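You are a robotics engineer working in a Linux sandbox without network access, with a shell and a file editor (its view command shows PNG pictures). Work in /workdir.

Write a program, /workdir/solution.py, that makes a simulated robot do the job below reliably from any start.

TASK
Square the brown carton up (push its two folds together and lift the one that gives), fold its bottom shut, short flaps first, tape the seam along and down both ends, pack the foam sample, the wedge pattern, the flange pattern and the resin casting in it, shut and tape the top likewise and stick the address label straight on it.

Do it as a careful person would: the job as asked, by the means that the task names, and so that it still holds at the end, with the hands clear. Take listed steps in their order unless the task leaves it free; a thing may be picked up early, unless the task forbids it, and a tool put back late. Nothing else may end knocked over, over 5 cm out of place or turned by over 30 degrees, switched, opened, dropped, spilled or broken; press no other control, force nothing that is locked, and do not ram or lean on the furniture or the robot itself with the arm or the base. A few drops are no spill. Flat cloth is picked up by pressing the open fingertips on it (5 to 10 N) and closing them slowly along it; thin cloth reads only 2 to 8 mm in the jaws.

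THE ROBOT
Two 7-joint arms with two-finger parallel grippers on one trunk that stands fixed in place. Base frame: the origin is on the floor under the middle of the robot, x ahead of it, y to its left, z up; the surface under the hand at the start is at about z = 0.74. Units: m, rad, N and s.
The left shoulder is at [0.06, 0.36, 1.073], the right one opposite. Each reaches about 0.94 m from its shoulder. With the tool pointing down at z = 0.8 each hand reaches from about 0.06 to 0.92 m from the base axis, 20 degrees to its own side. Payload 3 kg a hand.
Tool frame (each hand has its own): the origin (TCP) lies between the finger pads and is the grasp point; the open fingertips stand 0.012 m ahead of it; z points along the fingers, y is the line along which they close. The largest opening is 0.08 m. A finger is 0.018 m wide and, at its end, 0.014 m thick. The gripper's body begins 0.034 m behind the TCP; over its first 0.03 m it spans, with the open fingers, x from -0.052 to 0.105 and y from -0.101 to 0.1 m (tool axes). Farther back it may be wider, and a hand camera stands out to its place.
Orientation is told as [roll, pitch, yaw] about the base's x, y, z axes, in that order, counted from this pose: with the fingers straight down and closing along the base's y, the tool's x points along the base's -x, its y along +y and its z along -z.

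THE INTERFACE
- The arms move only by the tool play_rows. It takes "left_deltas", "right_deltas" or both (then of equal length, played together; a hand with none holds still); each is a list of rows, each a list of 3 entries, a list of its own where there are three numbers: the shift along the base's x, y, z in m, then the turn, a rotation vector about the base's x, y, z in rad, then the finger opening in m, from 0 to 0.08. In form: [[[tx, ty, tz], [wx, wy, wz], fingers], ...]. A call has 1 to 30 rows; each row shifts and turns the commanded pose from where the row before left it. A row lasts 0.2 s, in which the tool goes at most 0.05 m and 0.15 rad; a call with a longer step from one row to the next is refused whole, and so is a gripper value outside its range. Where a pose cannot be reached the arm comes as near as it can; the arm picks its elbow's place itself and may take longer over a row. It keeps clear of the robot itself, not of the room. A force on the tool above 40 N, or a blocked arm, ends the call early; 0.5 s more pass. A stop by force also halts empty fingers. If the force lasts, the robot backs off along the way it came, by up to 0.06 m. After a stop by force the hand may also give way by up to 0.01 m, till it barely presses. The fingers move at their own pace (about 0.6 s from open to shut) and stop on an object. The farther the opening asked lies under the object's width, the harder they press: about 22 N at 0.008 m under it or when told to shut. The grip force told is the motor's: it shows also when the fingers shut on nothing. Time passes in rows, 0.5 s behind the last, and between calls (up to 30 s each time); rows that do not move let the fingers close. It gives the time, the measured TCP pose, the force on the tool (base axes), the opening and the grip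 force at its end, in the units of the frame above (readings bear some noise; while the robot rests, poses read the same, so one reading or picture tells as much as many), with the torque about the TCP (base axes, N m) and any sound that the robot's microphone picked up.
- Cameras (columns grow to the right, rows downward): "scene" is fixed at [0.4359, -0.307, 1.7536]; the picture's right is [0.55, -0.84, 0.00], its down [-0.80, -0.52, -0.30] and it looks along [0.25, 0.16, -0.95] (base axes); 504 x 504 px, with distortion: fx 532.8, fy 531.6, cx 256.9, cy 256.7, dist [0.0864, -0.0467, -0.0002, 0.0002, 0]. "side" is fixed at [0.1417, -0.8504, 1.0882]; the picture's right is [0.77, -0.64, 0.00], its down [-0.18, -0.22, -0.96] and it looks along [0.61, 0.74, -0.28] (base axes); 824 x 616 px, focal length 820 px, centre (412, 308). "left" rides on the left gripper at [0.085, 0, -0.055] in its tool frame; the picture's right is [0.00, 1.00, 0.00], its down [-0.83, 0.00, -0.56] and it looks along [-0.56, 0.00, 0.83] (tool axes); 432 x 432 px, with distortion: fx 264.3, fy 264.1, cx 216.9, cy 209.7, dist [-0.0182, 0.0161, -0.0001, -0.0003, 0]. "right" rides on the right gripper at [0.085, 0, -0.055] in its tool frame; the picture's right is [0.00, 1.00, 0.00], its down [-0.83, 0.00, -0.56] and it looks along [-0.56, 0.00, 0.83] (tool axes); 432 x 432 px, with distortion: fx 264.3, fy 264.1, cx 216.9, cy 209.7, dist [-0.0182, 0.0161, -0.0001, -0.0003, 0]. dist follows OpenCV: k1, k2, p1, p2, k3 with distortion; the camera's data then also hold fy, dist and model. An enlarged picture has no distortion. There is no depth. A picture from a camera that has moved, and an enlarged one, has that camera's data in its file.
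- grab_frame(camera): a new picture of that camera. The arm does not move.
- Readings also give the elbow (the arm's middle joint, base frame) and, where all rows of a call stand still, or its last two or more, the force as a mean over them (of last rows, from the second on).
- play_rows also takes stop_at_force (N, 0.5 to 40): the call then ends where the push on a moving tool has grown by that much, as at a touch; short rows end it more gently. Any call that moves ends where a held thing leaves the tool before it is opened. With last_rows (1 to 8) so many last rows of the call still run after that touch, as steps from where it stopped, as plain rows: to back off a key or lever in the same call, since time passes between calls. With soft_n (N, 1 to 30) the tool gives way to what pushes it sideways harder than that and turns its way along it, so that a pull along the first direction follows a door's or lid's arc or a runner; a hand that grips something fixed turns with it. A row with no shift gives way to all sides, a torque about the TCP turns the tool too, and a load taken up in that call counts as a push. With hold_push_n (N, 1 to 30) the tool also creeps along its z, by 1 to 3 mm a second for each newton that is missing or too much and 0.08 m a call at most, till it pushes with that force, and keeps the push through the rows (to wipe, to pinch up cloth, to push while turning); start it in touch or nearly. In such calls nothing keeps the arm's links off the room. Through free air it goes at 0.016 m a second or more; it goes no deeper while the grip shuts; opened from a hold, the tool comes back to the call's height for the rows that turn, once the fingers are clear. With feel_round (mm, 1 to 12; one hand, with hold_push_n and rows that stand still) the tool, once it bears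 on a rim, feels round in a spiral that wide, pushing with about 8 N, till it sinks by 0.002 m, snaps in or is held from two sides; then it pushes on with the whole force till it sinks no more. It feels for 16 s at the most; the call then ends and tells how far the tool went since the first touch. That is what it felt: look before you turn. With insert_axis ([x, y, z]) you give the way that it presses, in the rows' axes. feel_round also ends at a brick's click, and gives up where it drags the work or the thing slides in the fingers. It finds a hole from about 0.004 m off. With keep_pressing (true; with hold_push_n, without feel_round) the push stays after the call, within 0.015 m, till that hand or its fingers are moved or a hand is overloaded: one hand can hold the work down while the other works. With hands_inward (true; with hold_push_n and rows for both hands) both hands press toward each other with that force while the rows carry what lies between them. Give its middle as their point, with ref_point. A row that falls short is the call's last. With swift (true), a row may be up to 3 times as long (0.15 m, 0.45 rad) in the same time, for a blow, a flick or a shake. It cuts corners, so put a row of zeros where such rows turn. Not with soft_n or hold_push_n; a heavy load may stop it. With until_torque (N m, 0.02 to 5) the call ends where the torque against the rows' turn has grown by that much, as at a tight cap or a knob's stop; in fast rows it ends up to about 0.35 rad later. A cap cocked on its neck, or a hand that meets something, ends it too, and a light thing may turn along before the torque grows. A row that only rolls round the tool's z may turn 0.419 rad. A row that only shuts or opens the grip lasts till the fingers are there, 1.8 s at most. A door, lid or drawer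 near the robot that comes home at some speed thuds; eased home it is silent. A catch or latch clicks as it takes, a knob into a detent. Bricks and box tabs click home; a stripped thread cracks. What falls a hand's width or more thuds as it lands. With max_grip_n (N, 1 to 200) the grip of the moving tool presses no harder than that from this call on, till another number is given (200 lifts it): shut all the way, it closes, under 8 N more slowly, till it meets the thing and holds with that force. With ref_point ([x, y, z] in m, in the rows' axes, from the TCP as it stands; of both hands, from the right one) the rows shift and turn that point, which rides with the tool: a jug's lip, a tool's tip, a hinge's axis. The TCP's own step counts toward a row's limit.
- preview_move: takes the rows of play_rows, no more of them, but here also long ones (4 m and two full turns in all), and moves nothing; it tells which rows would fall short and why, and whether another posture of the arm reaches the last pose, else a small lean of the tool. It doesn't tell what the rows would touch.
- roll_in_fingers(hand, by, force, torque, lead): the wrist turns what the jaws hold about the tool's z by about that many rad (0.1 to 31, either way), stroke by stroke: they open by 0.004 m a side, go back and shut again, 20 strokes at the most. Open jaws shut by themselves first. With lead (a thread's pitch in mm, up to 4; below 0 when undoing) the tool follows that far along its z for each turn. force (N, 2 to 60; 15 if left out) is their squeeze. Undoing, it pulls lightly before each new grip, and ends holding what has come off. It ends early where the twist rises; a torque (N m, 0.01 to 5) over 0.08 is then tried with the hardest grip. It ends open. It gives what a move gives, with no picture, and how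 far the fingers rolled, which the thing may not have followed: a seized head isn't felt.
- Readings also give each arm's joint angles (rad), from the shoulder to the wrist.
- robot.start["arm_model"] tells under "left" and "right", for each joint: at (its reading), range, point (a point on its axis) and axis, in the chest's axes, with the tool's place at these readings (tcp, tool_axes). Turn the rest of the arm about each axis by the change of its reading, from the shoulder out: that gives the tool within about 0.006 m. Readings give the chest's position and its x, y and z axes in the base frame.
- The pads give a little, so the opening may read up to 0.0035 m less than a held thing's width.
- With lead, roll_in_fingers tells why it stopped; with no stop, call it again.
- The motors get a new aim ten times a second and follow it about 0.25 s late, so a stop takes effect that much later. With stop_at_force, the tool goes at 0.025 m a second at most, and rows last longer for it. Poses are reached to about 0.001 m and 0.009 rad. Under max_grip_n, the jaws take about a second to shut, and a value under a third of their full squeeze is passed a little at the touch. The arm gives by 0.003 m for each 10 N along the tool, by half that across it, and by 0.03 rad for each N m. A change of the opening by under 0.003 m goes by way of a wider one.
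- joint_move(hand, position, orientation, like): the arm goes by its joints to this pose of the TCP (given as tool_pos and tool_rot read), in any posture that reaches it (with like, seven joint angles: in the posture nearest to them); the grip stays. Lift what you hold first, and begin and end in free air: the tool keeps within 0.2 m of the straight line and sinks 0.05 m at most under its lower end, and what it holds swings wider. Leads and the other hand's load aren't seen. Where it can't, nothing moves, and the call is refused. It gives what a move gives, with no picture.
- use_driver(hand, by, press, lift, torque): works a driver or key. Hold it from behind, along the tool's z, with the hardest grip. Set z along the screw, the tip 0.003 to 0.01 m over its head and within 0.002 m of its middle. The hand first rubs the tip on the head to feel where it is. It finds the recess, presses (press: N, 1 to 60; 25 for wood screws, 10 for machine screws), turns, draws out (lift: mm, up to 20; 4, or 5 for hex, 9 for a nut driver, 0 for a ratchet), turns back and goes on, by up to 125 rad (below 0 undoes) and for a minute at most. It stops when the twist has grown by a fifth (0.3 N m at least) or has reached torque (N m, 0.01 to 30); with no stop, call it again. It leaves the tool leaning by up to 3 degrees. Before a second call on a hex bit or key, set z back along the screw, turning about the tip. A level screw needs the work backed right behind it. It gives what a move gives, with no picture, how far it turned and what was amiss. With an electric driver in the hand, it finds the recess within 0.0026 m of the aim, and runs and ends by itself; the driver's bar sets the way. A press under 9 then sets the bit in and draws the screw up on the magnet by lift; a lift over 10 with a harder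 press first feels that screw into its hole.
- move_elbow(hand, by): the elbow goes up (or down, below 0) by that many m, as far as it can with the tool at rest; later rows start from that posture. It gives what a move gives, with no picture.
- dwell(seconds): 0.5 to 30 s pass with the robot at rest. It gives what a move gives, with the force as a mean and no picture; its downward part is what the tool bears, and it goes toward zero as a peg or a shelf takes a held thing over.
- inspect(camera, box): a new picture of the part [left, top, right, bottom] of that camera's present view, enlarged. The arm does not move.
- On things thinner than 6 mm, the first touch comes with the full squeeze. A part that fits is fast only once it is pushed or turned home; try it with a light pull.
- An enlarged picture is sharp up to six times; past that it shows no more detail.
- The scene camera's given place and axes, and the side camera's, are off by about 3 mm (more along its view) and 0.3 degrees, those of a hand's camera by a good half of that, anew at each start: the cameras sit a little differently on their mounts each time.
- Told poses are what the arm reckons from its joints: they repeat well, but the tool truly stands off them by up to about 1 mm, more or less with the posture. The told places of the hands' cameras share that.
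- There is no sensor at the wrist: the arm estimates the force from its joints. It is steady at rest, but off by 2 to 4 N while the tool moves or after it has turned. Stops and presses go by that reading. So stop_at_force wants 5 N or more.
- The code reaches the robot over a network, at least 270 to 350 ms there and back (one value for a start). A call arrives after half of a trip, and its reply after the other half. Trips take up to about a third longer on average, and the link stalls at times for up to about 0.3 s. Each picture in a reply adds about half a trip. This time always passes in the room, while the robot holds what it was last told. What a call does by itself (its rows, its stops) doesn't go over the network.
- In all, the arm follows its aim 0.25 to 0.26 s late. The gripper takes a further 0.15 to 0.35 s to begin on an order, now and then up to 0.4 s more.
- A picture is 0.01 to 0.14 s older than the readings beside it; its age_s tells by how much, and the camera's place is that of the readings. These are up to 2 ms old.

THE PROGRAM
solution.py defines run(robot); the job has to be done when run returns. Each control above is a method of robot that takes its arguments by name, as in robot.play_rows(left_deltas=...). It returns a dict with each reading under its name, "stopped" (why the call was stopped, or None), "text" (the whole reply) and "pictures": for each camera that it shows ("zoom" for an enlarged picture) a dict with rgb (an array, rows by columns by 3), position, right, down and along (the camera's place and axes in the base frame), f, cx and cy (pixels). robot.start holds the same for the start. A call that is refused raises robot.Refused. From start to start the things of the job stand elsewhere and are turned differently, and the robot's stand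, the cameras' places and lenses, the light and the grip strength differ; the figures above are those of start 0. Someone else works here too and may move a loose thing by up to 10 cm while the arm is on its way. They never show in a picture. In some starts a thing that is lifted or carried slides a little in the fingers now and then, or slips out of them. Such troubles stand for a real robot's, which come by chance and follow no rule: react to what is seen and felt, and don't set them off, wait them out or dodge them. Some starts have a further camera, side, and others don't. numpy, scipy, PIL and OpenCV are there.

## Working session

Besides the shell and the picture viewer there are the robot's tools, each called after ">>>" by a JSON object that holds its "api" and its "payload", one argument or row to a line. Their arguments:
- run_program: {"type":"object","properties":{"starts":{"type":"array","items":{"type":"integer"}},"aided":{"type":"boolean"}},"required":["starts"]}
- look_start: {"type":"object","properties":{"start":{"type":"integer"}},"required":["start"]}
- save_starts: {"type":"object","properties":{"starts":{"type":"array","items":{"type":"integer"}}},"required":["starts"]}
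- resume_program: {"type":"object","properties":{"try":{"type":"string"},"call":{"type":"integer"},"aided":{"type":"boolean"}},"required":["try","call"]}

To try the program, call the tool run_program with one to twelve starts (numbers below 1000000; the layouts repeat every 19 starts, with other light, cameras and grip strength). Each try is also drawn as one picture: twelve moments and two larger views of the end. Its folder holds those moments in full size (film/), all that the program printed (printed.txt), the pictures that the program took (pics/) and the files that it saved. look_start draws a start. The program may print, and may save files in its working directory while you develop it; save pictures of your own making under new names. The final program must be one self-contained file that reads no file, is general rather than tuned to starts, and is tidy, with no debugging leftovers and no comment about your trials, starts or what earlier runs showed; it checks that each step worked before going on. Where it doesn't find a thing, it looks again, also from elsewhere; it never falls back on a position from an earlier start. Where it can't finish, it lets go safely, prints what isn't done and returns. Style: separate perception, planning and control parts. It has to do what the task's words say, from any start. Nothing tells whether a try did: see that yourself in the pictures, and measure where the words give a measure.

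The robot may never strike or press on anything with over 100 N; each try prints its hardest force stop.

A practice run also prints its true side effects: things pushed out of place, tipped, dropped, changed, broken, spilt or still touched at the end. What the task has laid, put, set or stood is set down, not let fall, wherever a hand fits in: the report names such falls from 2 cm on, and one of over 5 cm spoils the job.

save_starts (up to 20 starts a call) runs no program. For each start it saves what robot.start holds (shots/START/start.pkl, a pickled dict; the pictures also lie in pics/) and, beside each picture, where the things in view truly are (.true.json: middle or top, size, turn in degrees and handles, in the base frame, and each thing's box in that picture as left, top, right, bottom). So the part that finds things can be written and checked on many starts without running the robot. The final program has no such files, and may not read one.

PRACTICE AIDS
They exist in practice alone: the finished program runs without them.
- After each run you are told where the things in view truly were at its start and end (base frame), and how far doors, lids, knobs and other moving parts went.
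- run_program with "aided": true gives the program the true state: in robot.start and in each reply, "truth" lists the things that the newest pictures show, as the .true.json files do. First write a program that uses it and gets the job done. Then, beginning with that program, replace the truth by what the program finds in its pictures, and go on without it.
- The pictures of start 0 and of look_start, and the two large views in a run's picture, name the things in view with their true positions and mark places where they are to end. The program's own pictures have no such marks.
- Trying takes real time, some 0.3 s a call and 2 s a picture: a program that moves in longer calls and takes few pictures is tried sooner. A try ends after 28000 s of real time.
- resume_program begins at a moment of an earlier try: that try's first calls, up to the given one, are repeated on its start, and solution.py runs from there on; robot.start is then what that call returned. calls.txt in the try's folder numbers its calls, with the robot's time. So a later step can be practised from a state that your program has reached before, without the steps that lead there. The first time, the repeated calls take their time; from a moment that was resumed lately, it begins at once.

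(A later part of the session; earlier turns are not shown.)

```bash
cd /workdir; cat src/3_planning.py
```

```text
# ======================================================================
# Planning: strokes
# ======================================================================
# A stroke is a list of (left, right) tool poses, in which None keeps a hand still.
# Unless a function says otherwise, its poses are in the carton's frame.

SHOULDERS = {"left": vec(0.06, 0.36, 1.073), "right": vec(0.06, -0.36, 1.073)}
SIDES = {"left": 1, "right": -1}
REACH = 0.705                    # from the shoulder to the wrist
CAMERA, CAMERA_TILT = vec(0.085, 0, -0.055), 34.0


def alone(hand, *poses):
    return [(pose, None) if hand == "left" else (None, pose) for pose in poses]


def at(place, stroke):
    return [tuple(pose and pose.at(place) for pose in pair) for pair in stroke]


def slow(pair, rows):
    return tuple(pose.slow(rows) for pose in pair)


def raised(pair, height):
    return tuple(pose.up(height) for pose in pair)


def stretch(hand, pose):
    """How far the wrist has to be from the shoulder."""
    fingers = pose.R[:, 2]
    wrist = pose.p - 0.21 * fingers - SHOULDERS[hand]
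    return np.linalg.norm(wrist - 0.088 * unit(wrist - fingers * (wrist @ fingers)))


def twist(hand, pose):
    """The tool's yaw, counted so that it never wraps within the wrist's range, and that range's middle."""
    middle = bearing(pose.p - SHOULDERS[hand]) - 45 * SIDES[hand]
    turn = pose.R @ DOWN
    yaw = bearing((turn[0, 0] + turn[1, 1], turn[1, 0] - turn[0, 1]))
    return middle + wrap(yaw - middle), middle


def wrist_allows(hand, pose):
    yaw, middle = twist(hand, pose)
    return abs(yaw - middle) < 150


def reachable(hand, pose):
    return stretch(hand, pose) < REACH and wrist_allows(hand, pose)


def least_lean(hand, place, pose_for, leans):
    """The first of the leans at which the hand reaches its pose, else the last."""
    return next((lean for lean in leans if stretch(hand, pose_for(lean).at(place)) < REACH), leans[-1])


def tipped(toward, lean, camera=None):
    """Fingers leaning from straight down toward a side; the camera trails unless given."""
    return frame(toward * sin(lean) - Z * cos(lean), -toward if camera is None else camera)


def fingertip(point, R, grip, edge=(-0.009, 0, 0.012)):
    """The pose that puts this edge of the fingertips at the point."""
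    return Pose(point - R @ edge, R, grip)


def looking(target, azimuth, elevation, distance):
    """The pose from which a hand's camera looks at the target."""
    direction = heading(azimuth) * cos(elevation) - Z * sin(elevation)
    R = spin(Z, azimuth) @ spin(Y, elevation + CAMERA_TILT - 90) @ DOWN
    return Pose(target - direction * distance - R @ CAMERA, R)


LEFT_ASIDE = looking(vec(0.55, 0.4, TABLE), 0, 72, 0.5)


def survey_poses(x):
    """Base frame: both cameras looking down on the table at this distance from the robot."""
    return tuple(looking(vec(x, y, TABLE), 0, 72, 0.53).jaws(0.08) for y in (0.12, -0.44))


def carton_view_poses(place, height):
    """Base frame: each camera sees its own end of the carton and the near wall."""
    target = place.to_base(Z * height)
    yaw = np.clip(place.yaw, -115, -85)
    return tuple(looking(target, yaw + turn, 50, 0.44).jaws(0.08) for turn in (38, 142))


def inside_view_poses(place):
    """Base frame: the left camera over the open carton, and the right one well aside."""
    return (Pose(vec(0, -0.03, 0.35), tipped(Y, 16, Y), 0.08).at(place),
            looking(place.to_base(Z * 0.08), place.yaw + 165, 45, 0.56))


def drag_stroke(start, end, radius, skew):
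    """Base frame: both hands press on the flat carton and slide it from start to end."""
    angle = skew - 90 - start.toward(end, 0.5).yaw
    span = min(radius / max(abs(cos(angle)), 0.01), 0.105 / max(abs(sin(angle)), 0.01))

    def pressing(hand):
        inward = heading(angle) * SIDES[hand]
        point = X * FLAT_MIDDLE - inward * span
        point[2] = 0.0045 + 0.0056 * np.clip((point[0] + LENGTH / 2) / WIDTH, 0, 1)

        def pose_for(lean):
            return fingertip(point, tipped(inward, lean), 0.0, (0.009, 0, 0.012))

        return pose_for(max(least_lean(hand, place, lambda lean: pose_for(lean).up(0.05),
                                       (6, 10, 14, 18, 22)) for place in (start, end)))

    pair = tuple(map(pressing, HANDS))
    stroke = at(start, [raised(pair, 0.13), raised(pair, 0.05), slow(raised(pair, 0.006), 4),
                        slow(pair, 3)])
    return stroke + glide(pair, start, end, 0.012) + at(end, [slow(pair, 2), slow(raised(pair, 0.01), 2), raised(pair, 0.1)])


def squaring_strokes(start=2.0, tip=0.0045):
    """Squeeze the folds together and lift the right one, then bend the walls past square."""
    def stop(lean, squeeze):
        point = vec(squeeze - LENGTH / 2, 0, 0.001 + 0.018 * sin(lean))
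        return fingertip(point, tipped(X, lean), 0.05)

    def fold(angle, squeeze=0.0, press=0.0):
        point = vec(LENGTH / 2 + WIDTH * cos(angle) - squeeze, 0, tip + WIDTH * sin(angle) - press)
        return fingertip(point, tipped(-X, 15, -Y), 0.018, (0, -0.009, 0.012))

    def press(angle):
        return np.interp(angle, (30, 60, 80, 105, 130), (0, 0.002, 0.004, 0.004, 0.002))

    def lifting(angle):
        return (stop(np.interp(angle, (25, 55), (5, 25)),
                     np.interp(angle, (10, 30, 50, 70, 90), (0.009, 0.004, 0.002, -0.002, -0.016))),
                fold(angle, np.interp(angle, (10, 30, 70, 90), (0.009, 0.004, 0.001, 0)), press(angle)))

    apart = stop(5, -0.011), fold(start, -0.011)
    angles = [a for a in (3, 4, 6, 8, 11, 14, 17, 20, *range(25, 91, 5)) if a > start]
    lift = [raised(apart, 0.045), slow(raised(apart, 0.01), 4), slow(apart, 3),
            slow((stop(5, 0), fold(start)), 2), slow(lifting(start), 3)] + list(map(lifting, angles))
    aside = lift[-1][0]
    bend = alone("left", aside.shifted(vec(-0.03, 0, 0.01)), aside.shifted(vec(-0.12, 0, 0.14)))
    bend += alone("right", *[fold(a, 0, press(a)) for a in np.linspace(94, 132, 9)],
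                  *[fold(a, 0, press(a) * (a > 75)) for a in np.linspace(132, 68, 13)],
                  fold(64).shifted(vec(0.004, 0, 0.008)).slow(3),
                  fold(64).shifted(vec(0.03, 0, 0.03)).slow(3))
    return [raised(apart, 0.13)], lift, bend


class Turn(NamedTuple):
    """A turn of the carton about its length, clamped between the hands by its end walls."""
    before: float                # heights of its middle
    after: float
    grip: tuple                  # from its middle, away from the robot and up
    roll: float                  # of the hands at first, away from the robot
    sweep: float


STAND_UP = Turn(SIDE, STILTS, (-0.012, 0.012), -45, 90)
SHIFT = Turn(STILTS, STILTS, (0.0, 0.0), 0, 0)
LAY_DOWN = Turn(STILTS, SIDE, (0.0, 0.015), 55, -90)
SET_UPRIGHT = Turn(SIDE, SHUT + 0.001, (0.012, 0.02), 58, -90)


def carrying_strokes(turn):
    """Taking hold, turning on the spot and letting go."""
    def clamp(share, gap, lift=0.0, rows=1):
        angle = turn.sweep * share
        height = turn.before * cos(angle) + turn.after * abs(sin(angle)) + lift
        point = Z * height + spin(X, -angle) @ vec(0, *turn.grip)
        return tuple(fingertip(point - side * X * (END + gap),
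                               spin(X, -turn.roll - angle) @ tipped(side * X, 50), 0.05).slow(rows)
                     for side in (1, -1))

    take = [clamp(0, 0.06, 0.14), clamp(0, 0.05, 0.05), clamp(0, 0.045, 0, 3), clamp(0, 0.025, 0, 2),
            clamp(0, -0.004, 0, 7), clamp(0, -0.004, 0.015, 2)]
    roll = [clamp(share, -0.004, 0.015) for share in np.linspace(0, 1, 13 if turn.sweep else 1)]
    leave = [clamp(1, -0.004, 0.015), clamp(1, -0.004, -0.0005, 3), clamp(1, -0.004, -0.0005, 2),
             clamp(1, 0.006, 0, 3), clamp(1, 0.04, 0.02), clamp(1, 0.06, 0.14)]
    return take, roll, leave


def glide(pair, start, end, step=0.02):
    """Base frame: the hands ride with the carton from start to end."""
    steps = int(max(start.distance(end), abs(wrap(end.yaw - start.yaw)) / 250) / step) + 1
    return [at(start.toward(end, (k + 1) / steps), [pair])[0] for k in range(steps)]


def carrying_stroke(turn, start, pivot, end):
    """Base frame: the whole way, with the turn made at the pivot."""
    take, roll, leave = carrying_strokes(turn)
    return (at(start, take) + glide(roll[0], start, pivot) + at(pivot, roll[1:])
            + glide(roll[-1], pivot, end) + at(end, leave[1:]))


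def pressing_on_top(top, fold=90):
    """Each hand with one finger on either long flap."""
    radius = 0.066
    return tuple(fingertip(vec(-side * 0.09, 0, top + radius * cos(fold)), tipped(side * X, 33),
                           2 * (SIDE - radius * sin(fold)), (0.009, 0, 0.012)) for side in (1, -1))


def pressing_down(top):
    """The fingers close in step with the long flaps, so that they don't rub and shift the carton."""
    first = pressing_on_top(top, 42)
    return [raised(first, 0.08), raised(first, 0.02)] + [slow(pressing_on_top(top, fold), 2) for fold in range(42, 91, 12)]


def sliding_stroke(start, end, middle, flaps):
    """Base frame: the standing carton is slid by pressing on its folded top, or else by its near flap."""
    if min(flaps[2:]) > 25:
        down = pressing_down(middle + SHUT)
        pressed = raised(down[-1], -0.003)
        take, leave = at(start, down + [pressed]), [pressed] + down[::-1]
        pressed = slow(pressed, 1)
    else:
        along = Z * cos(flaps[2]) + Y * sin(flaps[2])
        pose = Pose(vec(0, CARD / 2 - SIDE, middle + LONG_HINGE) + along * 0.068, frame(-along, X), 0.06)
        pressed = None, pose.jaws(0.0)
        take = alone("left", LEFT_ASIDE) + at(start, alone(
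            "right", pose.up(0.09), pose.shifted(along * 0.035).slow(2), pose.slow(3), pressed[1].slow(5)))
        leave = alone("right", pressed[1].slow(2), pose.slow(4), pose.shifted(along * 0.04), pose.up(0.1))
    return take + glide(pressed, start, end, 0.01) + at(end, leave)


def on_flap(R, grip, hinge, inward, fold, radius, press):
    """The pose in which the fingertips bear on the outside of a flap."""
    along = Z * cos(fold) + inward * sin(fold)
    outward = Z * sin(fold) - inward * cos(fold)
    extent = np.abs(outward @ R[:, :2]) @ (0.009, grip / 2 + 0.014)
    return fingertip(hinge + along * radius + outward * (CARD + extent - press), R, grip, (0, 0, 0.012))


def short_flap_stroke(middle, overbend):
    """Both short flaps are bent in past square, so that they stay low."""
    inset = 0.03 if middle == STILTS else 0.055

    def pair(fold, press=0.0025):
        lean = np.interp(fold, (90, 130), (40, 30))
        radius = np.interp(fold, (60, 90, 130), (0.052, 0.045, 0.036))
        return tuple(on_flap(tipped(side * X, lean, -Y), 0.0,
                             vec(-side * LENGTH / 2, -inset, middle + SHORT_HINGE),
                             side * X, fold, radius, press) for side in (1, -1))

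    return ([raised(pair(0, -0.07), 0.1), raised(pair(0, -0.05), 0.02), slow(pair(0, -0.008), 2)]
            + [pair(fold) for fold in (*range(0, 91, 9), *np.linspace(97, overbend, 6))]
            + [pair(fold, 0) for fold in np.linspace(overbend - 10, 60, 7)]
            + [raised(pair(20, 0), 0.02), raised(pair(0, -0.03), 0.1)])


def far_flap_pose(middle, start, lean, fold, press=0.002):
    """The left hand behind the far flap; while the flap leans out, the fingers' side bears on its edge."""
    slope = np.interp(fold, (start, 80), (lean, 0))
    R = frame(vec(0.05, slope, -1), Y)
    hinge = vec(0, WIDTH / 2, middle + LONG_HINGE)
    if np.radians(fold) < np.arctan(slope):
        edge = hinge + Y * (CARD - press) + FLAP * (Z * cos(fold) - Y * sin(fold))
        return fingertip(edge + R[:, 2] * 0.02, R, 0.0)
    radius = np.interp(fold, (0, 50, 90), (0.06, 0.051, 0.044))
    return on_flap(R, 0.0, hinge, -Y, fold, radius, press)


def far_flap_lean(place, middle, start):
    return least_lean("left", place,
                      lambda lean: far_flap_pose(middle, start, lean, start, -0.014).up(0.04),
                      np.arange(0, 0.8, 0.03))


def long_flap_stroke(place, middle, near, far):
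    """The left hand holds the short flaps down while the right folds the near flap, then folds the far one."""
    def holding(lean):
        return Pose(vec(0, 0.045, middle + SHORT_HINGE + CARD - 0.001), frame(X * lean - Z, Y), 0.08)

    def near_flap(fold, press=0.002):
        radius = np.interp(fold, (0, 50, 90), (0.062, 0.052, 0.044))
        return on_flap(tipped(Y, 58), 0.04, vec(0, -WIDTH / 2, middle + LONG_HINGE), Y, fold, radius, press)

    def folds(start):
        return *np.arange(start, 46, 5), *range(52, 91, 7)

    def far_flap(fold, press=0.002):
        return far_flap_pose(middle, far, lean, fold, press)

    hold = holding(least_lean("left", place, lambda k: holding(k).up(0.115), np.arange(0, 0.3, 0.03)))
    lean = far_flap_lean(place, middle, far)
    brace = fingertip(vec(0, -SIDE, middle + 0.033), tipped(Y, 56), 0.05)
    back = (88, 76, 64, 52, 40)
    aside = Pose(vec(0.13, -0.15 + 0.07 * sin(min(near, 0)), middle + 0.15), tipped(Y, 30))
    stroke = [(hold.shifted(vec(-0.05, 0, 0.15)), aside),
              (hold.up(0.11), near_flap(near, -0.025)), (hold.up(0.05).slow(3), near_flap(near, -0.008))]
    stroke += alone("left", hold.slow(5))
    stroke += alone("right", *map(near_flap, folds(near)), near_flap(90, 0.004))
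    stroke += alone("left", hold.up(0.05).slow(3), hold.up(0.115), far_flap(far, -0.014).up(0.04),
                    far_flap(far, -0.014), far_flap(far, -0.004))
    stroke += alone("right", *[near_flap(fold, 0) for fold in back], near_flap(30, -0.015),
                    brace.shifted(vec(0, -0.015, 0.03)), brace.shifted(-Y * 0.01), brace.slow(3))
    stroke += alone("left", *map(far_flap, folds(far)), far_flap(90, 0.003),
                    *[far_flap(fold, 0) for fold in back])
    return stroke + [(far_flap(35, -0.015).up(0.06), brace.shifted(-Y * 0.02)), (None, aside)]


def flaring_stroke():
    """The long flaps of the open top are bent outward, to let a hand in."""
    hinge = vec(0, WIDTH / 2, SHUT + LONG_HINGE)

    def far(angle, gap):
        R = frame(vec(0.15, 0.05 + 0.38 * np.radians(angle), -1), Y)
        point = hinge + 0.057 * (Z * cos(angle) + Y * sin(angle)) - Y * gap
        return fingertip(point, R, 0.03, (0.009, 0, 0.012))

    def near(angle, gap):
        along, lean = Z * cos(angle) - Y * sin(angle), tipped(Y, 42)
        point = along * FLAP + lean[:, 2] * 0.02 if angle < 42 else along * 0.06
        return fingertip(hinge * (1, -1, 1) + point + Y * gap, spin(Z, 24) @ lean, 0.0,
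                         (0.009, 0.014, 0.012))

    def pair(share, gap=0.0):
        return far(58 * share, gap), near(68 * share, gap)

    first = far(0, 0.01).shifted(vec(-0.05, 0, 0.09)), near(0, 0).shifted(vec(0.1, -0.01, 0.09))
    return ([first, raised(pair(0, 0.01), 0.045), slow(pair(0, 0.01), 2), pair(0, 0.002)]
            + [pair(share) for share in (*np.linspace(0.09, 1, 11), *np.linspace(0.85, 0.22, 5))]
            + [raised(pair(0.22), 0.06), (None, first[1].shifted(X * 0.08))])


def gun_at(x, z, tilt):
    """The gun's pose with its roller in the seam's plane; its handle is upright at a tilt of 40."""
    along = X * sin(40 - tilt) - Z * cos(40 - tilt)
    R = np.column_stack([along, np.cross(-Y, along), -Y])
    return Pose(vec(x, 0, z) - R @ GUN_ROLLER, R)


def gun_way(place, top):
    """Base frame: tool poses that bring the gun from level to upright beside the carton.

    Its weight stays in the plane of the jaws, so that it does not twist in them.
    """
    via = vec(0.61, -0.5, 0.96)
    ready = gun_at(END + 0.07, top, 53).holding(gun_hold()).at(place)
    yaw = place.yaw + 256
    way = [Pose(via, spin(Z, 87) @ DOWN)]
    for share in np.linspace(0, 1, 10)[1:]:
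        R = spin(Z, 100 + (yaw - 100) * share ** 2) @ spin(Y, 90 * share) @ spin(Z, -13) @ DOWN
        way.append(Pose(via + share * (ready.p - via), R))
    return way + [ready]


def gun_hoist(gun, turn):
    """Base frame: held by its handle's end, the gun swings up about its nose till it hangs from the fingers."""
    nose = vec(GUN_NOSE[:, 0].max(), 0, GUN_NOSE[:, 2].min())
    arc = [Pose(nose + spin(Y, angle) @ (vec(-0.04, 0, GUN_AXIS) - nose), spin(Z, turn) @ DOWN, 0.0).at(gun)
           for angle in range(0, 91, 3)]
    return arc + [arc[-1].up(0.01), arc[-1].up(0.025)]


class Taping(NamedTuple):
    """The strokes that lay one strip of tape, in their order."""
    hold_flaps: list
    anchor: list
    onto_top: list
    along_top: list
    hold_carton: list
    down_end: list
    let_carton_go: list
    cut: list
    leave: list


def taping_strokes(top, hold, extra=0.0):
    """The roller goes up the right end, along the seam and down the left end; extra presses harder."""
    def gun(x, z, tilt, rows=1):
        return gun_at(x, top + z, tilt).holding(hold).slow(rows)

    def blade_clear(tilt):
        return max(ROLLER_RADIUS, (gun_at(0, 0, tilt).carry(GUN_BLADE))[0] - 0.001)

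    wall, ride, steep, last = ROLLER_RADIUS - 0.007 - extra, 0.007 - extra / 2, 72, -36
    down = [pair[0] for pair in pressing_down(top)]
    flaps = down[-1]
    finger = Pose(vec(-0.02, 0.05, top + 0.012), frame(-Z, Y), 0.0)
    over = [finger.shifted(vec(-0.36, -0.01, 0.24)), finger.shifted(vec(-0.16, 0.01, 0.2)), finger.up(0.12)]

    hold_flaps = alone("left", down[0].shifted(vec(-0.05, 0, 0.03)), *down[1:], flaps.up(-0.005).slow(3))
    anchor = alone("right", gun(END + 0.035, -0.04, steep), gun(END + 0.017, -0.04, steep, 2),
                   gun(END + wall, -0.04, steep, 4), gun(END + wall, -0.04, steep, 2),
                   gun(END + wall, -0.005, steep, 7))
    onto_top = alone("right", *[gun(END + radius * cos(angle), radius * sin(angle), min(steep, 119 - angle), 2)
                                for angle, radius in ((15, wall + 0.002), (35, 0.008), (60, 0.009), (90, 0.0095))],
                     gun(END - 0.02, ride + 0.001, 25, 3), gun(END - 0.06, ride, 22, 4))
    onto_top += alone("left", flaps.shifted(vec(-0.02, 0, 0.02)).slow(2), flaps.shifted(vec(-0.14, 0, 0.12)), over[0])
    along_top = alone("right", gun(-END, ride, 22, 14),
                      *[gun(-END - 0.009 * sin(angle), 0.009 * cos(angle), 22 - 47 * angle / 90, 2)
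                        for angle in range(15, 91, 15)], gun(-END - 0.014, -0.006, last, 3))
    hold_carton = alone("left", *over[1:], finger.up(0.025), finger.slow(3), finger.up(-0.006).slow(3))
    down_end = alone("right", gun(-END - wall + 0.001, -0.006, last, 3), gun(-END - wall + 0.001, -0.04, last, 7),
                     gun(-END - wall + 0.001, -0.04, last, 2), gun(-END - ROLLER_RADIUS, -0.04, last, 2))
    cut = alone("right", *[gun(-END - blade_clear(tilt), -0.04, tilt) for tilt in range(last + 6, 21, 6)],
                gun(-END - 0.04, -0.035, 18, 3), gun(-END - 0.06, 0.075, 30, 6))
    return Taping(hold_flaps, anchor, onto_top, along_top, hold_carton, down_end,
                  alone("left", *over[:2][::-1]), cut, alone("right", gun(END + 0.03, 0.07, 48, 8)))


def gun_escape(place, top, tool):
    """Base frame: tool poses that take the roller off the carton from wherever it is, and up."""
    x, _, z = place.to_local(tool.carry(gun_hold().carry(GUN_ROLLER)))
    off = tool.shifted(place.axes @ X * np.sign(x) * 0.035 * (z < top + 0.004))
    return [off.slow(4), off.up(max(top + 0.07 - z, 0.0)).slow(6)]


class Stowing(NamedTuple):
    """How an item goes in: the hand is as long as the carton, so it tilts to reach to either side."""
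    name: str
    tilt: float                  # fingers toward the right end
    lean: float                  # fingers away from the robot
    push: Optional[tuple] = None  # tilt beside the item, then place and opening of the upright hand


PACKING = (Stowing("foam sample", -25, 12, (6, -0.005, 0.08)),
           Stowing("wedge pattern", 9, 5, (-21, 0.005, 0.08)),
           Stowing("flange pattern", 9, 5, (-21, -0.003, 0.0)),
           Stowing("resin casting", -12, 8))


def inside(tilt, lean, height, x=None):
    """The left hand in the open carton, as far to the side as its tilt allows."""
    if x is None:
        x = np.sign(tilt) * (LENGTH / 2 - 0.004 - 0.1 * cos(tilt) + 0.034 * abs(sin(tilt)))
    R = spin(Y, -tilt) @ spin(X, lean) @ frame(-Z, Y)
    return Pose(vec(x, -np.interp(lean, (5, 12), (0.02, 0.011)), height), R)


def label_grasp(label):
    """Base frame: the left hand at the free end of the label on its feeder."""
    R = frame(X * cos(33) - Z * sin(33), Y)
    return Pose(vec(-LABEL_GRIP, 0, FEEDER_HEIGHT + 0.005), R, 0.03).at(label)


def label_pick_stroke(label):
    """Base frame: to the label's free end, and then off with it."""
    grasp, back = label_grasp(label), -heading(label.yaw)
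    there = alone("left", grasp.shifted(back * 0.06 + Z * 0.16), grasp.shifted(back * 0.04 + Z * 0.05),
                  grasp.shifted(back * 0.035 + Z * 0.003).slow(4), grasp.slow(5), grasp.jaws(0.0).slow(5))
    away = alone("left", *[grasp.jaws(0.0).shifted(back * x + Z * z).slow(rows)
                           for x, z, rows in ((0.02, 0.02, 4), (0.06, 0.07, 5), (0.07, 0.16, 3))])
    return there, away


LABEL_SPOT = vec(-0.025, -0.0415, 2 * SHUT)      # its middle, on the near flap


def label_hover(hold, height):
    """The left hand with the label's far end at this height over its place, straight along the seam."""
    R = frame(X * cos(20) - Z * sin(20), Y)
    R = spin(Z, -bearing(R @ hold.R[:, 0])) @ R
    far_end = LABEL_SPOT + X * LABEL_LENGTH / 2 + Z * height
    return Pose(far_end - R @ hold.carry(X * LABEL_LENGTH / 2), R, 0.0)


def dab(x, grip):
    """Right-hand poses that press once on the label."""
    pose = Pose(LABEL_SPOT + vec(x, 0, 0.0105), frame(vec(-0.15, 0, -1), X), grip)
    return [pose.up(0.014), pose.slow(3), pose]


def labelling_stroke(hold):
    """The far end goes down first and is pressed on; then the left hand lets go and the rest is pressed."""
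    touch = label_hover(hold, 0.0)
    far_end = LABEL_SPOT + X * LABEL_LENGTH / 2
    span = far_end - touch.p
    lowered = [touch._replace(p=far_end - vec(np.sqrt(span[0] ** 2 + span[2] ** 2 - height ** 2), span[1], -height))
               for height in np.linspace(-span[2], 0.024, 4)]
    let_go = lowered[-1].up(0.003).jaws(0.012)
    first = dab(0.045, 0.03) + dab(0.022, 0.03)
    stroke = alone("left", touch.up(0.015), *[pose.slow(3) for pose in lowered])
    stroke += alone("right", first[0].up(0.1), *first)
    stroke += alone("left", let_go.slow(4), let_go.shifted(-X * 0.03).slow(6), Pose(let_go.p + vec(-0.1, 0, 0.12), tipped(X, 45, Y)))
    return stroke + pressing_stroke()


def pressing_stroke():
    spots = np.linspace(0.047, -0.047, 5)
    poses = [pose for x in spots[1:] for pose in dab(x, 0.0) + dab(x, 0.0)[:1]]
    poses += [dab(spots[-1], 0.044)[0].slow(3)]
    poses += [pose for x in spots[::-1] for pose in dab(x, 0.044) + dab(x, 0.044)[:1]]
    return alone("right", dab(spots[1], 0.03)[0], dab(spots[1], 0.0)[0].slow(3), *poses, poses[-1].up(0.1))
```

```bash
cd /workdir; cat src/3b_layout.py src/4_control.py
```

```text
# ======================================================================
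# Planning: places and grasps that keep clear of the other things
# ======================================================================

def skin(parts, spacing=0.012):
    """Points on the bounding blocks of the parts."""
    clouds = []
    for part in parts:
        lo, hi = part.min(0), part.max(0)
        grid = np.stack(np.meshgrid(*[np.linspace(a, b, int((b - a) / spacing) + 2)
                                      for a, b in zip(lo, hi)]), -1).reshape(-1, 3)
        clouds.append(grid[((grid == lo) | (grid == hi)).any(1)])
    return np.vstack(clouds)


@functools.lru_cache(maxsize=None)
def hand_skin(opening=0.05):
    return skin(hand_parts(opening))


def underside(*clouds):
    """The lowest point over each square centimetre."""
    points = np.vstack(clouds)
    points = points[np.argsort(points[:, 2])]
    cells = np.round(points[:, :2] / 0.01).astype(int) @ (1000, 1)
    return points[np.unique(cells, return_index=True)[1]]


def swept(stroke):
    return underside(*[pose.carry(hand_skin()) for pair in stroke for pose in pair if pose])


def clearance(points, boxes):
    return min(box.gap(points) for box in boxes)


def board_boxes(table):
    """The instruction board, which leans back, as a flight of steps."""
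    if table.board is None:
        return []
    steps = on_board(*[(0, up) for up in np.arange(0, BOARD_HEIGHT + 0.01, 0.03)])
    return [Box(table.board, vec(low[0], -BOARD_HALF_WIDTH, -1), vec(steps[-1, 0] + 0.02, BOARD_HALF_WIDTH, high[2]))
            for low, high in zip(steps, steps[1:])]


def carton_box(place, flare=0.045):
    """The standing carton, with its long flaps bent outward by so much."""
    return [Box(place, vec(-END, -SIDE - flare, -1), vec(END, SIDE + flare, SHUT + STILTS))]


FLAT_SKIN = skin([np.vstack(lying_carton(2))])
GUN_SKIN = skin(GUN_PARTS + [GUN_ROLL * (1, -1, 1)], 0.02)       # on either side


def roomiest(places, cloud, boxes, liked):
    """The place nearest to the liked one at which the cloud keeps clear."""
    def worth(place):
        return (min(clearance(place.to_base(cloud), boxes), 0.02) - 0.08 * place.distance(liked)
                - 0.0002 * abs(place.yaw - liked.yaw))
    return max(places, key=worth)


def places_within(xs, ys, yaws, least_x):
    """Places on a grid, none nearer than least_x."""
    return [Place(x, y, yaw) for x in sorted({max(x, least_x) for x in np.arange(*xs, 0.015)})
            for y in np.arange(*ys, 0.015) for yaw in yaws]


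class Layout(NamedTuple):
    """Where the carton is squared, turned over and worked on, and the room that this takes."""
    squaring: Place
    turning: Place
    work: Place
    cramped: bool                # the hands have no room to begin or end a turn at the work place
    room: np.ndarray


def work_yaw(place):
    """The right wrist can hold the tape gun only at some angle to the line from its shoulder."""
    return min(-107, bearing(place.origin - SHOULDERS["right"]) - 131)


def plan_layout(table, boxes):
    stand, lay, upright = map(carrying_strokes, (STAND_UP, LAY_DOWN, SET_UPRIGHT))
    lying = skin([block((-END, -STILTS, 0), (END, STILTS, 0.01))])
    nominal = Place(0.58, -0.12, -107)

    squaring_room = underside(FLAT_SKIN, swept(sum(squaring_strokes(), [])),
                              swept(sum(stand, [])) + X * 0.03)
    turning_room = underside(lying, swept(sum(lay + upright, [])))
    clamping_room = swept(stand[2] + lay[0])
    early_room = underside(lying * (1, SIDE / STILTS, 1),
                           swept(sum(carrying_strokes(SHIFT), []) + flaring_stroke()
                                 + long_flap_stroke(nominal, STILTS, 0, 0)))
    late_room = swept(short_flap_stroke(SHUT, 120) + long_flap_stroke(nominal, SHUT, -34, -28)
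                      + sum(taping_strokes(2 * SHUT, gun_hold()), []))

    squaring = roomiest(places_within((0.485, 0.65), (-0.30, -0.18), (-85, -92, -99), table.front + 0.1),
                        squaring_room, boxes, Place(0.6, -0.24, -92))
    turning = roomiest(places_within((0.485, 0.61), (-0.315, -0.16), (-97,), table.front + 0.095),
                       turning_room, boxes, Place(0.57, -0.21, -97))
    options = [place._replace(yaw=work_yaw(place))
               for place in places_within((0.565, 0.611), (-0.135, -0.1), (0,), table.front + 0.095)]
    work = roomiest([place for place in options if far_flap_lean(place, SHUT, -28) < 0.55] or options,
                    underside(early_room, late_room), boxes, nominal)
    cramped = clearance(work.to_base(clamping_room), boxes) < 0.012
    room = underside(squaring.to_base(squaring_room), turning.to_base(turning_room),
                     work.to_base(early_room if cramped else np.vstack([early_room, clamping_room])))
    return Layout(squaring, turning, work, cramped, room)


def plan_drag(start, goal, boxes):
    """Base frame: where the next drag toward the goal ends, and its stroke."""
    turn = wrap(goal.yaw - start.yaw)
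    shares = np.ceil(abs(turn) / 50 + 1e-6)
    yaw = wrap(start.yaw + turn / shares)
    middle = goal.to_base(X * FLAT_MIDDLE) - heading(yaw) * FLAT_MIDDLE
    shifts = (0,) if shares == 1 else (0, -0.03, 0.03)
    ends = [Place(middle[0] + dx, middle[1] + dy, yaw) for dx in shifts for dy in shifts]

    def on_the_way(end):
        way = [start.toward(end, share).to_base(FLAT_SKIN) for share in np.linspace(0.2, 1, 5)]
        return min(clearance(np.vstack(way), boxes), 0.01)

    def worth(end, radius, skew):
        stroke = drag_stroke(start, end, radius, skew)
        stretched = max(stretch(hand, pose) for pair in stroke for hand, pose in zip(HANDS, pair))
        return (on_the_way(end) + min(clearance(swept(stroke[::3]), boxes), 0.01) - max(stretched - REACH, 0)
                + 0.02 * radius - 0.00005 * abs(skew))

    ends = sorted(ends, key=on_the_way, reverse=True)[:4]
    best = max(itertools.product(ends, (0.165, 0.14, 0.115), (0, 20, -20)), key=lambda option: worth(*option))
    return best[0], drag_stroke(start, *best)


def plan_labelling(table, boxes, label, work):
    """A place for the shut carton that leaves the left hand room to take the label."""
    picking = swept(sum(label_pick_stroke(label), []))
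    cloud = swept([pressing_on_top(2 * SHUT)] + labelling_stroke(label_hold()))

    def leaves_room(place):
        return Box(place, vec(-END, -SIDE, -1), vec(END, SIDE, 2 * SHUT)).gap(picking) > 0.02

    if leaves_room(work):
        return work
    options = places_within((0.5, 0.61), (-0.33, -0.14), (-100,), table.front + 0.1)
    return roomiest(list(filter(leaves_room, options)) or options, cloud, boxes, work)


class Grasp(NamedTuple):
    hand: str
    pose: Pose                   # in the item's frame
    held: Pose                   # the same once the item has settled between the pads
    room: float


def hand_room(hand, pose, boxes):
    """The clearance of a hand that comes down to this pose; below all else if it is out of reach."""
    if not (reachable(hand, pose) and reachable(hand, pose.up(0.2))):
        return -1.0
    return clearance(pose.carry(hand_skin(pose.grip)), boxes)


def plan_grasp(item, place, boxes, hands, leans, rolls=(0,), shifts=(0,)):
    """The grasp from above with the most room; plain ones and earlier hands are preferred."""
    options = []
    for hand, lean, roll, shift, margin in itertools.product(hands, leans, rolls, shifts, (0.024, 0.014)):
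        for turn in range(0, 360, 30 if item.round else 180):
            held = Pose(vec(item.grip_at + shift * item.slack, 0, item.hi[2] - 0.001),
                        tipped(heading(turn), lean, heading(turn)), min(item.width + margin, 0.08))
            pose = held._replace(p=held.p - Z * item.width / 3 * abs(sin(roll)),
                                 R=spin(heading(turn), roll) @ held.R)
            room = hand_room(hand, pose.at(place), boxes)
            yaw, middle = twist(hand, pose.at(place))
            liking = (min(room, 0.008) + 0.2 * margin - 0.002 * hands.index(hand) - 0.002 * abs(shift)
                      - 0.0001 * abs(lean) - 0.0004 * abs(roll)
                      - 1e-5 * abs(yaw - middle + 90 * SIDES[hand]))
            options.append((liking, Grasp(hand, pose, held, room)))
    return max(options, key=lambda option: option[0])[1]


def gun_grasp(gun):
    return Pose(gun.origin, gun.axes, 0.05).holding(gun_hold())


def gun_room(gun, boxes):
    return hand_room("right", gun_grasp(gun), boxes)


def hoisting_room(gun, boxes, turns=(180, 0)):
    """The clearance and spare reach for hoisting the gun, with the hand at the best of these turns."""
    def room(pose):
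        spare = REACH + 0.006 - stretch("right", pose)
        return min(clearance(pose.carry(hand_skin()), boxes), spare) if wrist_allows("right", pose) else -1.0

    return max(min(map(room, gun_hoist(gun, turn)[::8])) for turn in turns)


def plan_gun_shift(gun, home, boxes, room):
    """Base frame: poses that slide the gun by its handle toward its home, to where room(place, boxes) is enough."""
    handle = Item("red", [GUN_HANDLE], 0.0, 0.045)
    grasp = plan_grasp(handle, gun, boxes, ("right",), (0, 18, -18, 34, -34), (0, 12, -12, 22, -22), (0, 1, -1))
    ends = [gun.moved(dx, dy, turn) for dx in (-0.08, -0.04, 0, 0.04) for dy in (-0.08, -0.04, 0, 0.04)
            for turn in (0, 20, -20, 40, -40)]

    def worth(end):
        return (min(room(end, boxes), hand_room("right", grasp.held.at(end), boxes),
                    clearance(end.to_base(GUN_SKIN), boxes), 0.02)
                - 0.03 * end.distance(home) - 0.00005 * abs(wrap(end.yaw - home.yaw)))

    end, start = max(ends, key=worth), grasp.pose.at(gun)
    return end, [start.up(0.15), start.up(0.04), start.slow(5), start.jaws(0.0).slow(5),
                 *[grasp.held.at(gun.toward(end, share)).jaws(0.0) for share in np.linspace(0.1, 1, 10)],
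                 grasp.held.at(end).slow(4), grasp.held.at(end).up(0.15).slow(5)]


def plan_gun_flip(gun, home, table, boxes):
    """Base frame: poses that hoist the gun and lay it down on its other side, and where it then lies."""
    turn = 180 if hoisting_room(gun, boxes, (180,)) >= 0.006 else 0
    ends = [Place(*(vec(x, y, 0) - 0.1 * heading(yaw))[:2], yaw) for x in table.front + vec(0.1, 0.15, 0.2, 0.25)
            for y in (-0.48, -0.54, -0.6) for yaw in range(-90, 136, 30)]

    def worth(end):
        body = end.to_base(GUN_SKIN)
        return (min(hoisting_room(end, boxes, (180 - turn,)), gun_room(end, boxes), clearance(body, boxes),
                    body[:, 0].min() - table.front, 0.02) - 0.00005 * abs(wrap(end.yaw - home.yaw)))

    end = max(ends, key=worth)
    up, down = gun_hoist(gun, turn), gun_hoist(end, 180 - turn)[::-1]
    start = up[0].jaws(0.05)
    return end, [start.up(0.2), start.up(0.04), start.slow(5), up[0].slow(5), *up[1:],
                 down[0].slow(15), down[0].slow(3), down[1].slow(3), *down[2:],
                 down[-1].slow(2), down[-1].jaws(0.05).slow(4), down[-1].jaws(0.05).up(0.2).slow(6)]


def plan_parking(item, place, grasp, lean, table, boxes, later=(), room=None):
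    """A free spot out of the room, from which the left hand can take the item once the later obstacles stand."""
    leftmost = table.left - 0.045 if grasp.hand == "left" else 0.17
    spots = [Place(x, y, yaw) for x in np.arange(table.front + 0.05, 0.82, 0.02)
             for y in np.arange(-0.06, leftmost, 0.02) for yaw in range(0, 360, 45)]
    spots.sort(key=lambda spot: spot.distance(place) + 0.0002 * abs(wrap(spot.yaw - place.yaw)))
    body = skin([np.vstack(item.parts)])
    for gap in (0.045, 0.03, 0.015):
        for spot in spots:
            if (clearance(spot.to_base(body), [*boxes, *later]) > gap
                    and spot.to_base(body)[:, 0].min() > table.front + 0.005
                    and (room is None or Box.about(spot, item.parts).gap(room) > 0.02)
                    and hand_room(grasp.hand, grasp.held.at(spot), boxes) > 0.005
                    and plan_grasp(item, spot, [*boxes, *later], ("left",), (lean,)).room > 0.005):
                return spot
    return None


# ======================================================================
# Control: the arms
# ======================================================================

ROW_SHIFT, ROW_TURN = 0.04, 0.14
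SHORTFALLS = 8                   # small ones that a stroke may have


class Arms:
    """Plays strokes, and keeps track of where each hand has been told to be."""

    def __init__(self, robot):
        self.robot = robot
        self.reply = robot.start
        self.sounds = []
        self.aim = {hand: self.pose(hand).jaws(float(np.clip(self.opening(hand), 0, 0.08)))
                    for hand in HANDS}

    def pose(self, hand):
        turn = Rotation.from_euler("xyz", self.reply[f"{hand}_tool_rot"]).as_matrix()
        return Pose(np.array(self.reply[f"{hand}_tool_pos"], float), turn @ DOWN)

    def opening(self, hand):
        return self.reply[f"{hand}_gripper_width"]

    def holds(self, hand):
        """Whether the fingers grip something thicker than card."""
        return self.opening(hand) > 0.012 and self.reply[f"{hand}_grip_force"] > 3

    def off_aim(self, hand, goal, distance=0.01):
        pose = self.pose(hand)
        return (np.linalg.norm(pose.p - goal.p) > distance
                or np.linalg.norm(rotation_vector(pose.R @ goal.R.T)) > 6 * distance)

    def trim(self, hand):
        """Count further moves from where the hand really is."""
        self.aim[hand] = self.pose(hand).jaws(self.aim[hand].grip)

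    @staticmethod
    def turning(hand, start, goal):
        """Orientations on the way as a function of the share, going round the side the wrist allows."""
        if max(start.R[2, 2], goal.R[2, 2]) > -0.4:
            turn = rotation_vector(goal.R @ start.R.T)
            return lambda share: Rotation.from_rotvec(turn * share).as_matrix() @ start.R
        yaws = [twist(hand, pose)[0] for pose in (start, goal)]
        leans = [rotation_vector(spin(Z, -yaw) @ pose.R @ DOWN) for yaw, pose in zip(yaws, (start, goal))]
        return lambda share: (spin(Z, yaws[0] + share * (yaws[1] - yaws[0]))
                              @ Rotation.from_rotvec(leans[0] + share * (leans[1] - leans[0])).as_matrix() @ DOWN)

    def divided(self, stroke):
        """The stroke with a pose for each moving hand in each row."""
        now = {hand: self.aim[hand] for index, hand in enumerate(HANDS) if any(pair[index] for pair in stroke)}
        rows = []
        for pair in stroke:
            goals = {hand: pair[HANDS.index(hand)] or now[hand] for hand in now}
            ways = {hand: self.turning(hand, now[hand], goal) for hand, goal in goals.items()}
            count = max(max(goal.rows, np.linalg.norm(goal.p - now[hand].p) / ROW_SHIFT,
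                            *(np.linalg.norm(rotation_vector(ways[hand](s + 0.01) @ ways[hand](s).T))
                              * 100 / ROW_TURN for s in (0, 0.5, 0.99))) for hand, goal in goals.items())
            for share in np.linspace(0, 1, int(np.ceil(count - 1e-6)) + 1)[1:]:
                rows.append({hand: Pose(now[hand].p + share * (goal.p - now[hand].p), ways[hand](share),
                                        float(now[hand].grip if goal.grip is None else goal.grip))
                             for hand, goal in goals.items()})
            now = rows[-1]
        return rows

    def send(self, rows, **options):
        """Play up to 30 rows, and give the number of those that were begun."""
        deltas = {}
        for hand in rows[0]:
            poses = [self.aim[hand]] + [row[hand] for row in rows]
            deltas[f"{hand}_deltas"] = [[(b.p - a.p).tolist(), rotation_vector(b.R @ a.R.T).tolist(), b.grip]
                                        for a, b in zip(poses, poses[1:])]
        self.reply = self.robot.play_rows(**deltas, **options)
        for line in re.findall(r"heard:(.*)", self.reply["text"]):
            self.sounds += re.findall(r"\w+", line)
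        ended = re.search(r"(?:stopped in|arm can:) row (\d+)", f"{self.reply['stopped']} {self.reply['text']}")
        count = min(int(ended.group(1)), len(rows)) if ended else len(rows)
        self.aim.update(rows[count - 1])
        return count

    def play(self, stroke, **options):
        """Play a stroke in the base frame; raise Trouble if it is stopped or falls well short."""
        rows, self.sounds = self.divided(stroke), []
        for _ in range(len(rows) // 30 + SHORTFALLS):
            rows = rows[self.send(rows[:30], **options):]
            short = re.findall(r"(left|right) hand out of reach", self.reply["text"])
            astray = any(self.off_aim(hand, self.aim[hand], 0.02) for hand in short)
            for hand in HANDS if self.reply["stopped"] else short:
                self.trim(hand)
                if self.reply[f"{hand}_grip_force"] < 3 and self.opening(hand) > self.aim[hand].grip + 0.004:
                    self.aim[hand] = self.aim[hand].jaws(min(self.opening(hand), 0.08))
            if self.reply["stopped"] or astray:
                break
            if not rows:
                return
            rows = self.divided([tuple(map(row.get, HANDS)) for row in rows])
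        raise Trouble(self.reply["stopped"] or "a pose is out of reach")

    def move(self, hand, *poses):
        self.play(alone(hand, *poses))

    def try_play(self, stroke, **options):
        try:
            self.play(stroke, **options)
        except Trouble:
            return False
        return True

    def feel(self, hand, *poses):
        """Move slowly through the poses, but no farther than to a touch."""
        try:
            self.play(alone(hand, *poses), stop_at_force=8)
        except Trouble as trouble:
            if "changed by" not in str(trouble):
                raise

    def travel(self, pair):
        """Go through free air, rising early, and end with elbow and wrist in a plain posture."""
        halfway = tuple(goal and Pose(self.aim[hand].p + (goal.p - self.aim[hand].p)
                                      * (0.35, 0.35, 0.8 if goal.p[2] > self.aim[hand].p[2] else 0.1),
                                      self.turning(hand, self.aim[hand], goal)(0.3))
                        for hand, goal in zip(HANDS, pair))
        self.try_play([halfway, pair])
        for hand, goal in zip(HANDS, pair):
            joints = self.reply[f"{hand}_joint angles"]
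            if goal and (self.off_aim(hand, goal) or abs(joints[2]) > 0.9 or abs(joints[4]) > 0.9):
                self.reposture(hand, goal)

    def reposture(self, hand, goal):
        azimuth = bearing(goal.p - SHOULDERS[hand])
        turns = np.radians([-azimuth, twist(hand, goal)[0] - azimuth]) * SIDES[hand]
        try:
            self.reply = self.robot.joint_move(
                hand=hand, position=goal.p.tolist(), like=[turns[0], 0.0, 0.0, 2.1, 0.0, 1.0, turns[1]],
                orientation=Rotation.from_matrix(goal.R @ DOWN).as_euler("xyz").tolist())
        except self.robot.Refused:
            pass
        self.trim(hand)
        if self.off_aim(hand, goal):
            raise Trouble(f"the {hand} hand can't get into place")

    def raise_elbow(self, hand):
        self.reply = self.robot.move_elbow(hand=hand, by=0.15)

    def back_off(self):
        """Take both hands off whatever they touch, up and apart."""
        for hand in HANDS:
            pose = self.aim[hand]
            away = Z if pose.R[2, 2] < -0.85 else unit(0.5 * Z - pose.R[:, 2])
            self.try_play(alone(hand, pose.shifted(0.03 * away).slow(4)))
        for hand in HANDS:
            pose = self.aim[hand]
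            inward = unit((SHOULDERS[hand] - pose.p) * (1, 1, 0)) * 0.04 * (stretch(hand, pose) > 0.62)
            rise = max(1.07 - pose.p[2], 0.06)
            self.try_play(alone(hand, pose.up(0.6 * rise).slow(8), pose.up(rise).shifted(inward).slow(4)))
        for hand in HANDS:
            crowding = 0.3 - (self.aim["left"].p[1] - self.aim["right"].p[1])
            if crowding > 0:
                self.try_play(alone(hand, self.aim[hand].shifted(Y * SIDES[hand] * min(crowding, 0.15))))

    def picture(self, hand):
        reply = self.robot.grab_frame(camera=hand)
        return reply["pictures"][hand]
```

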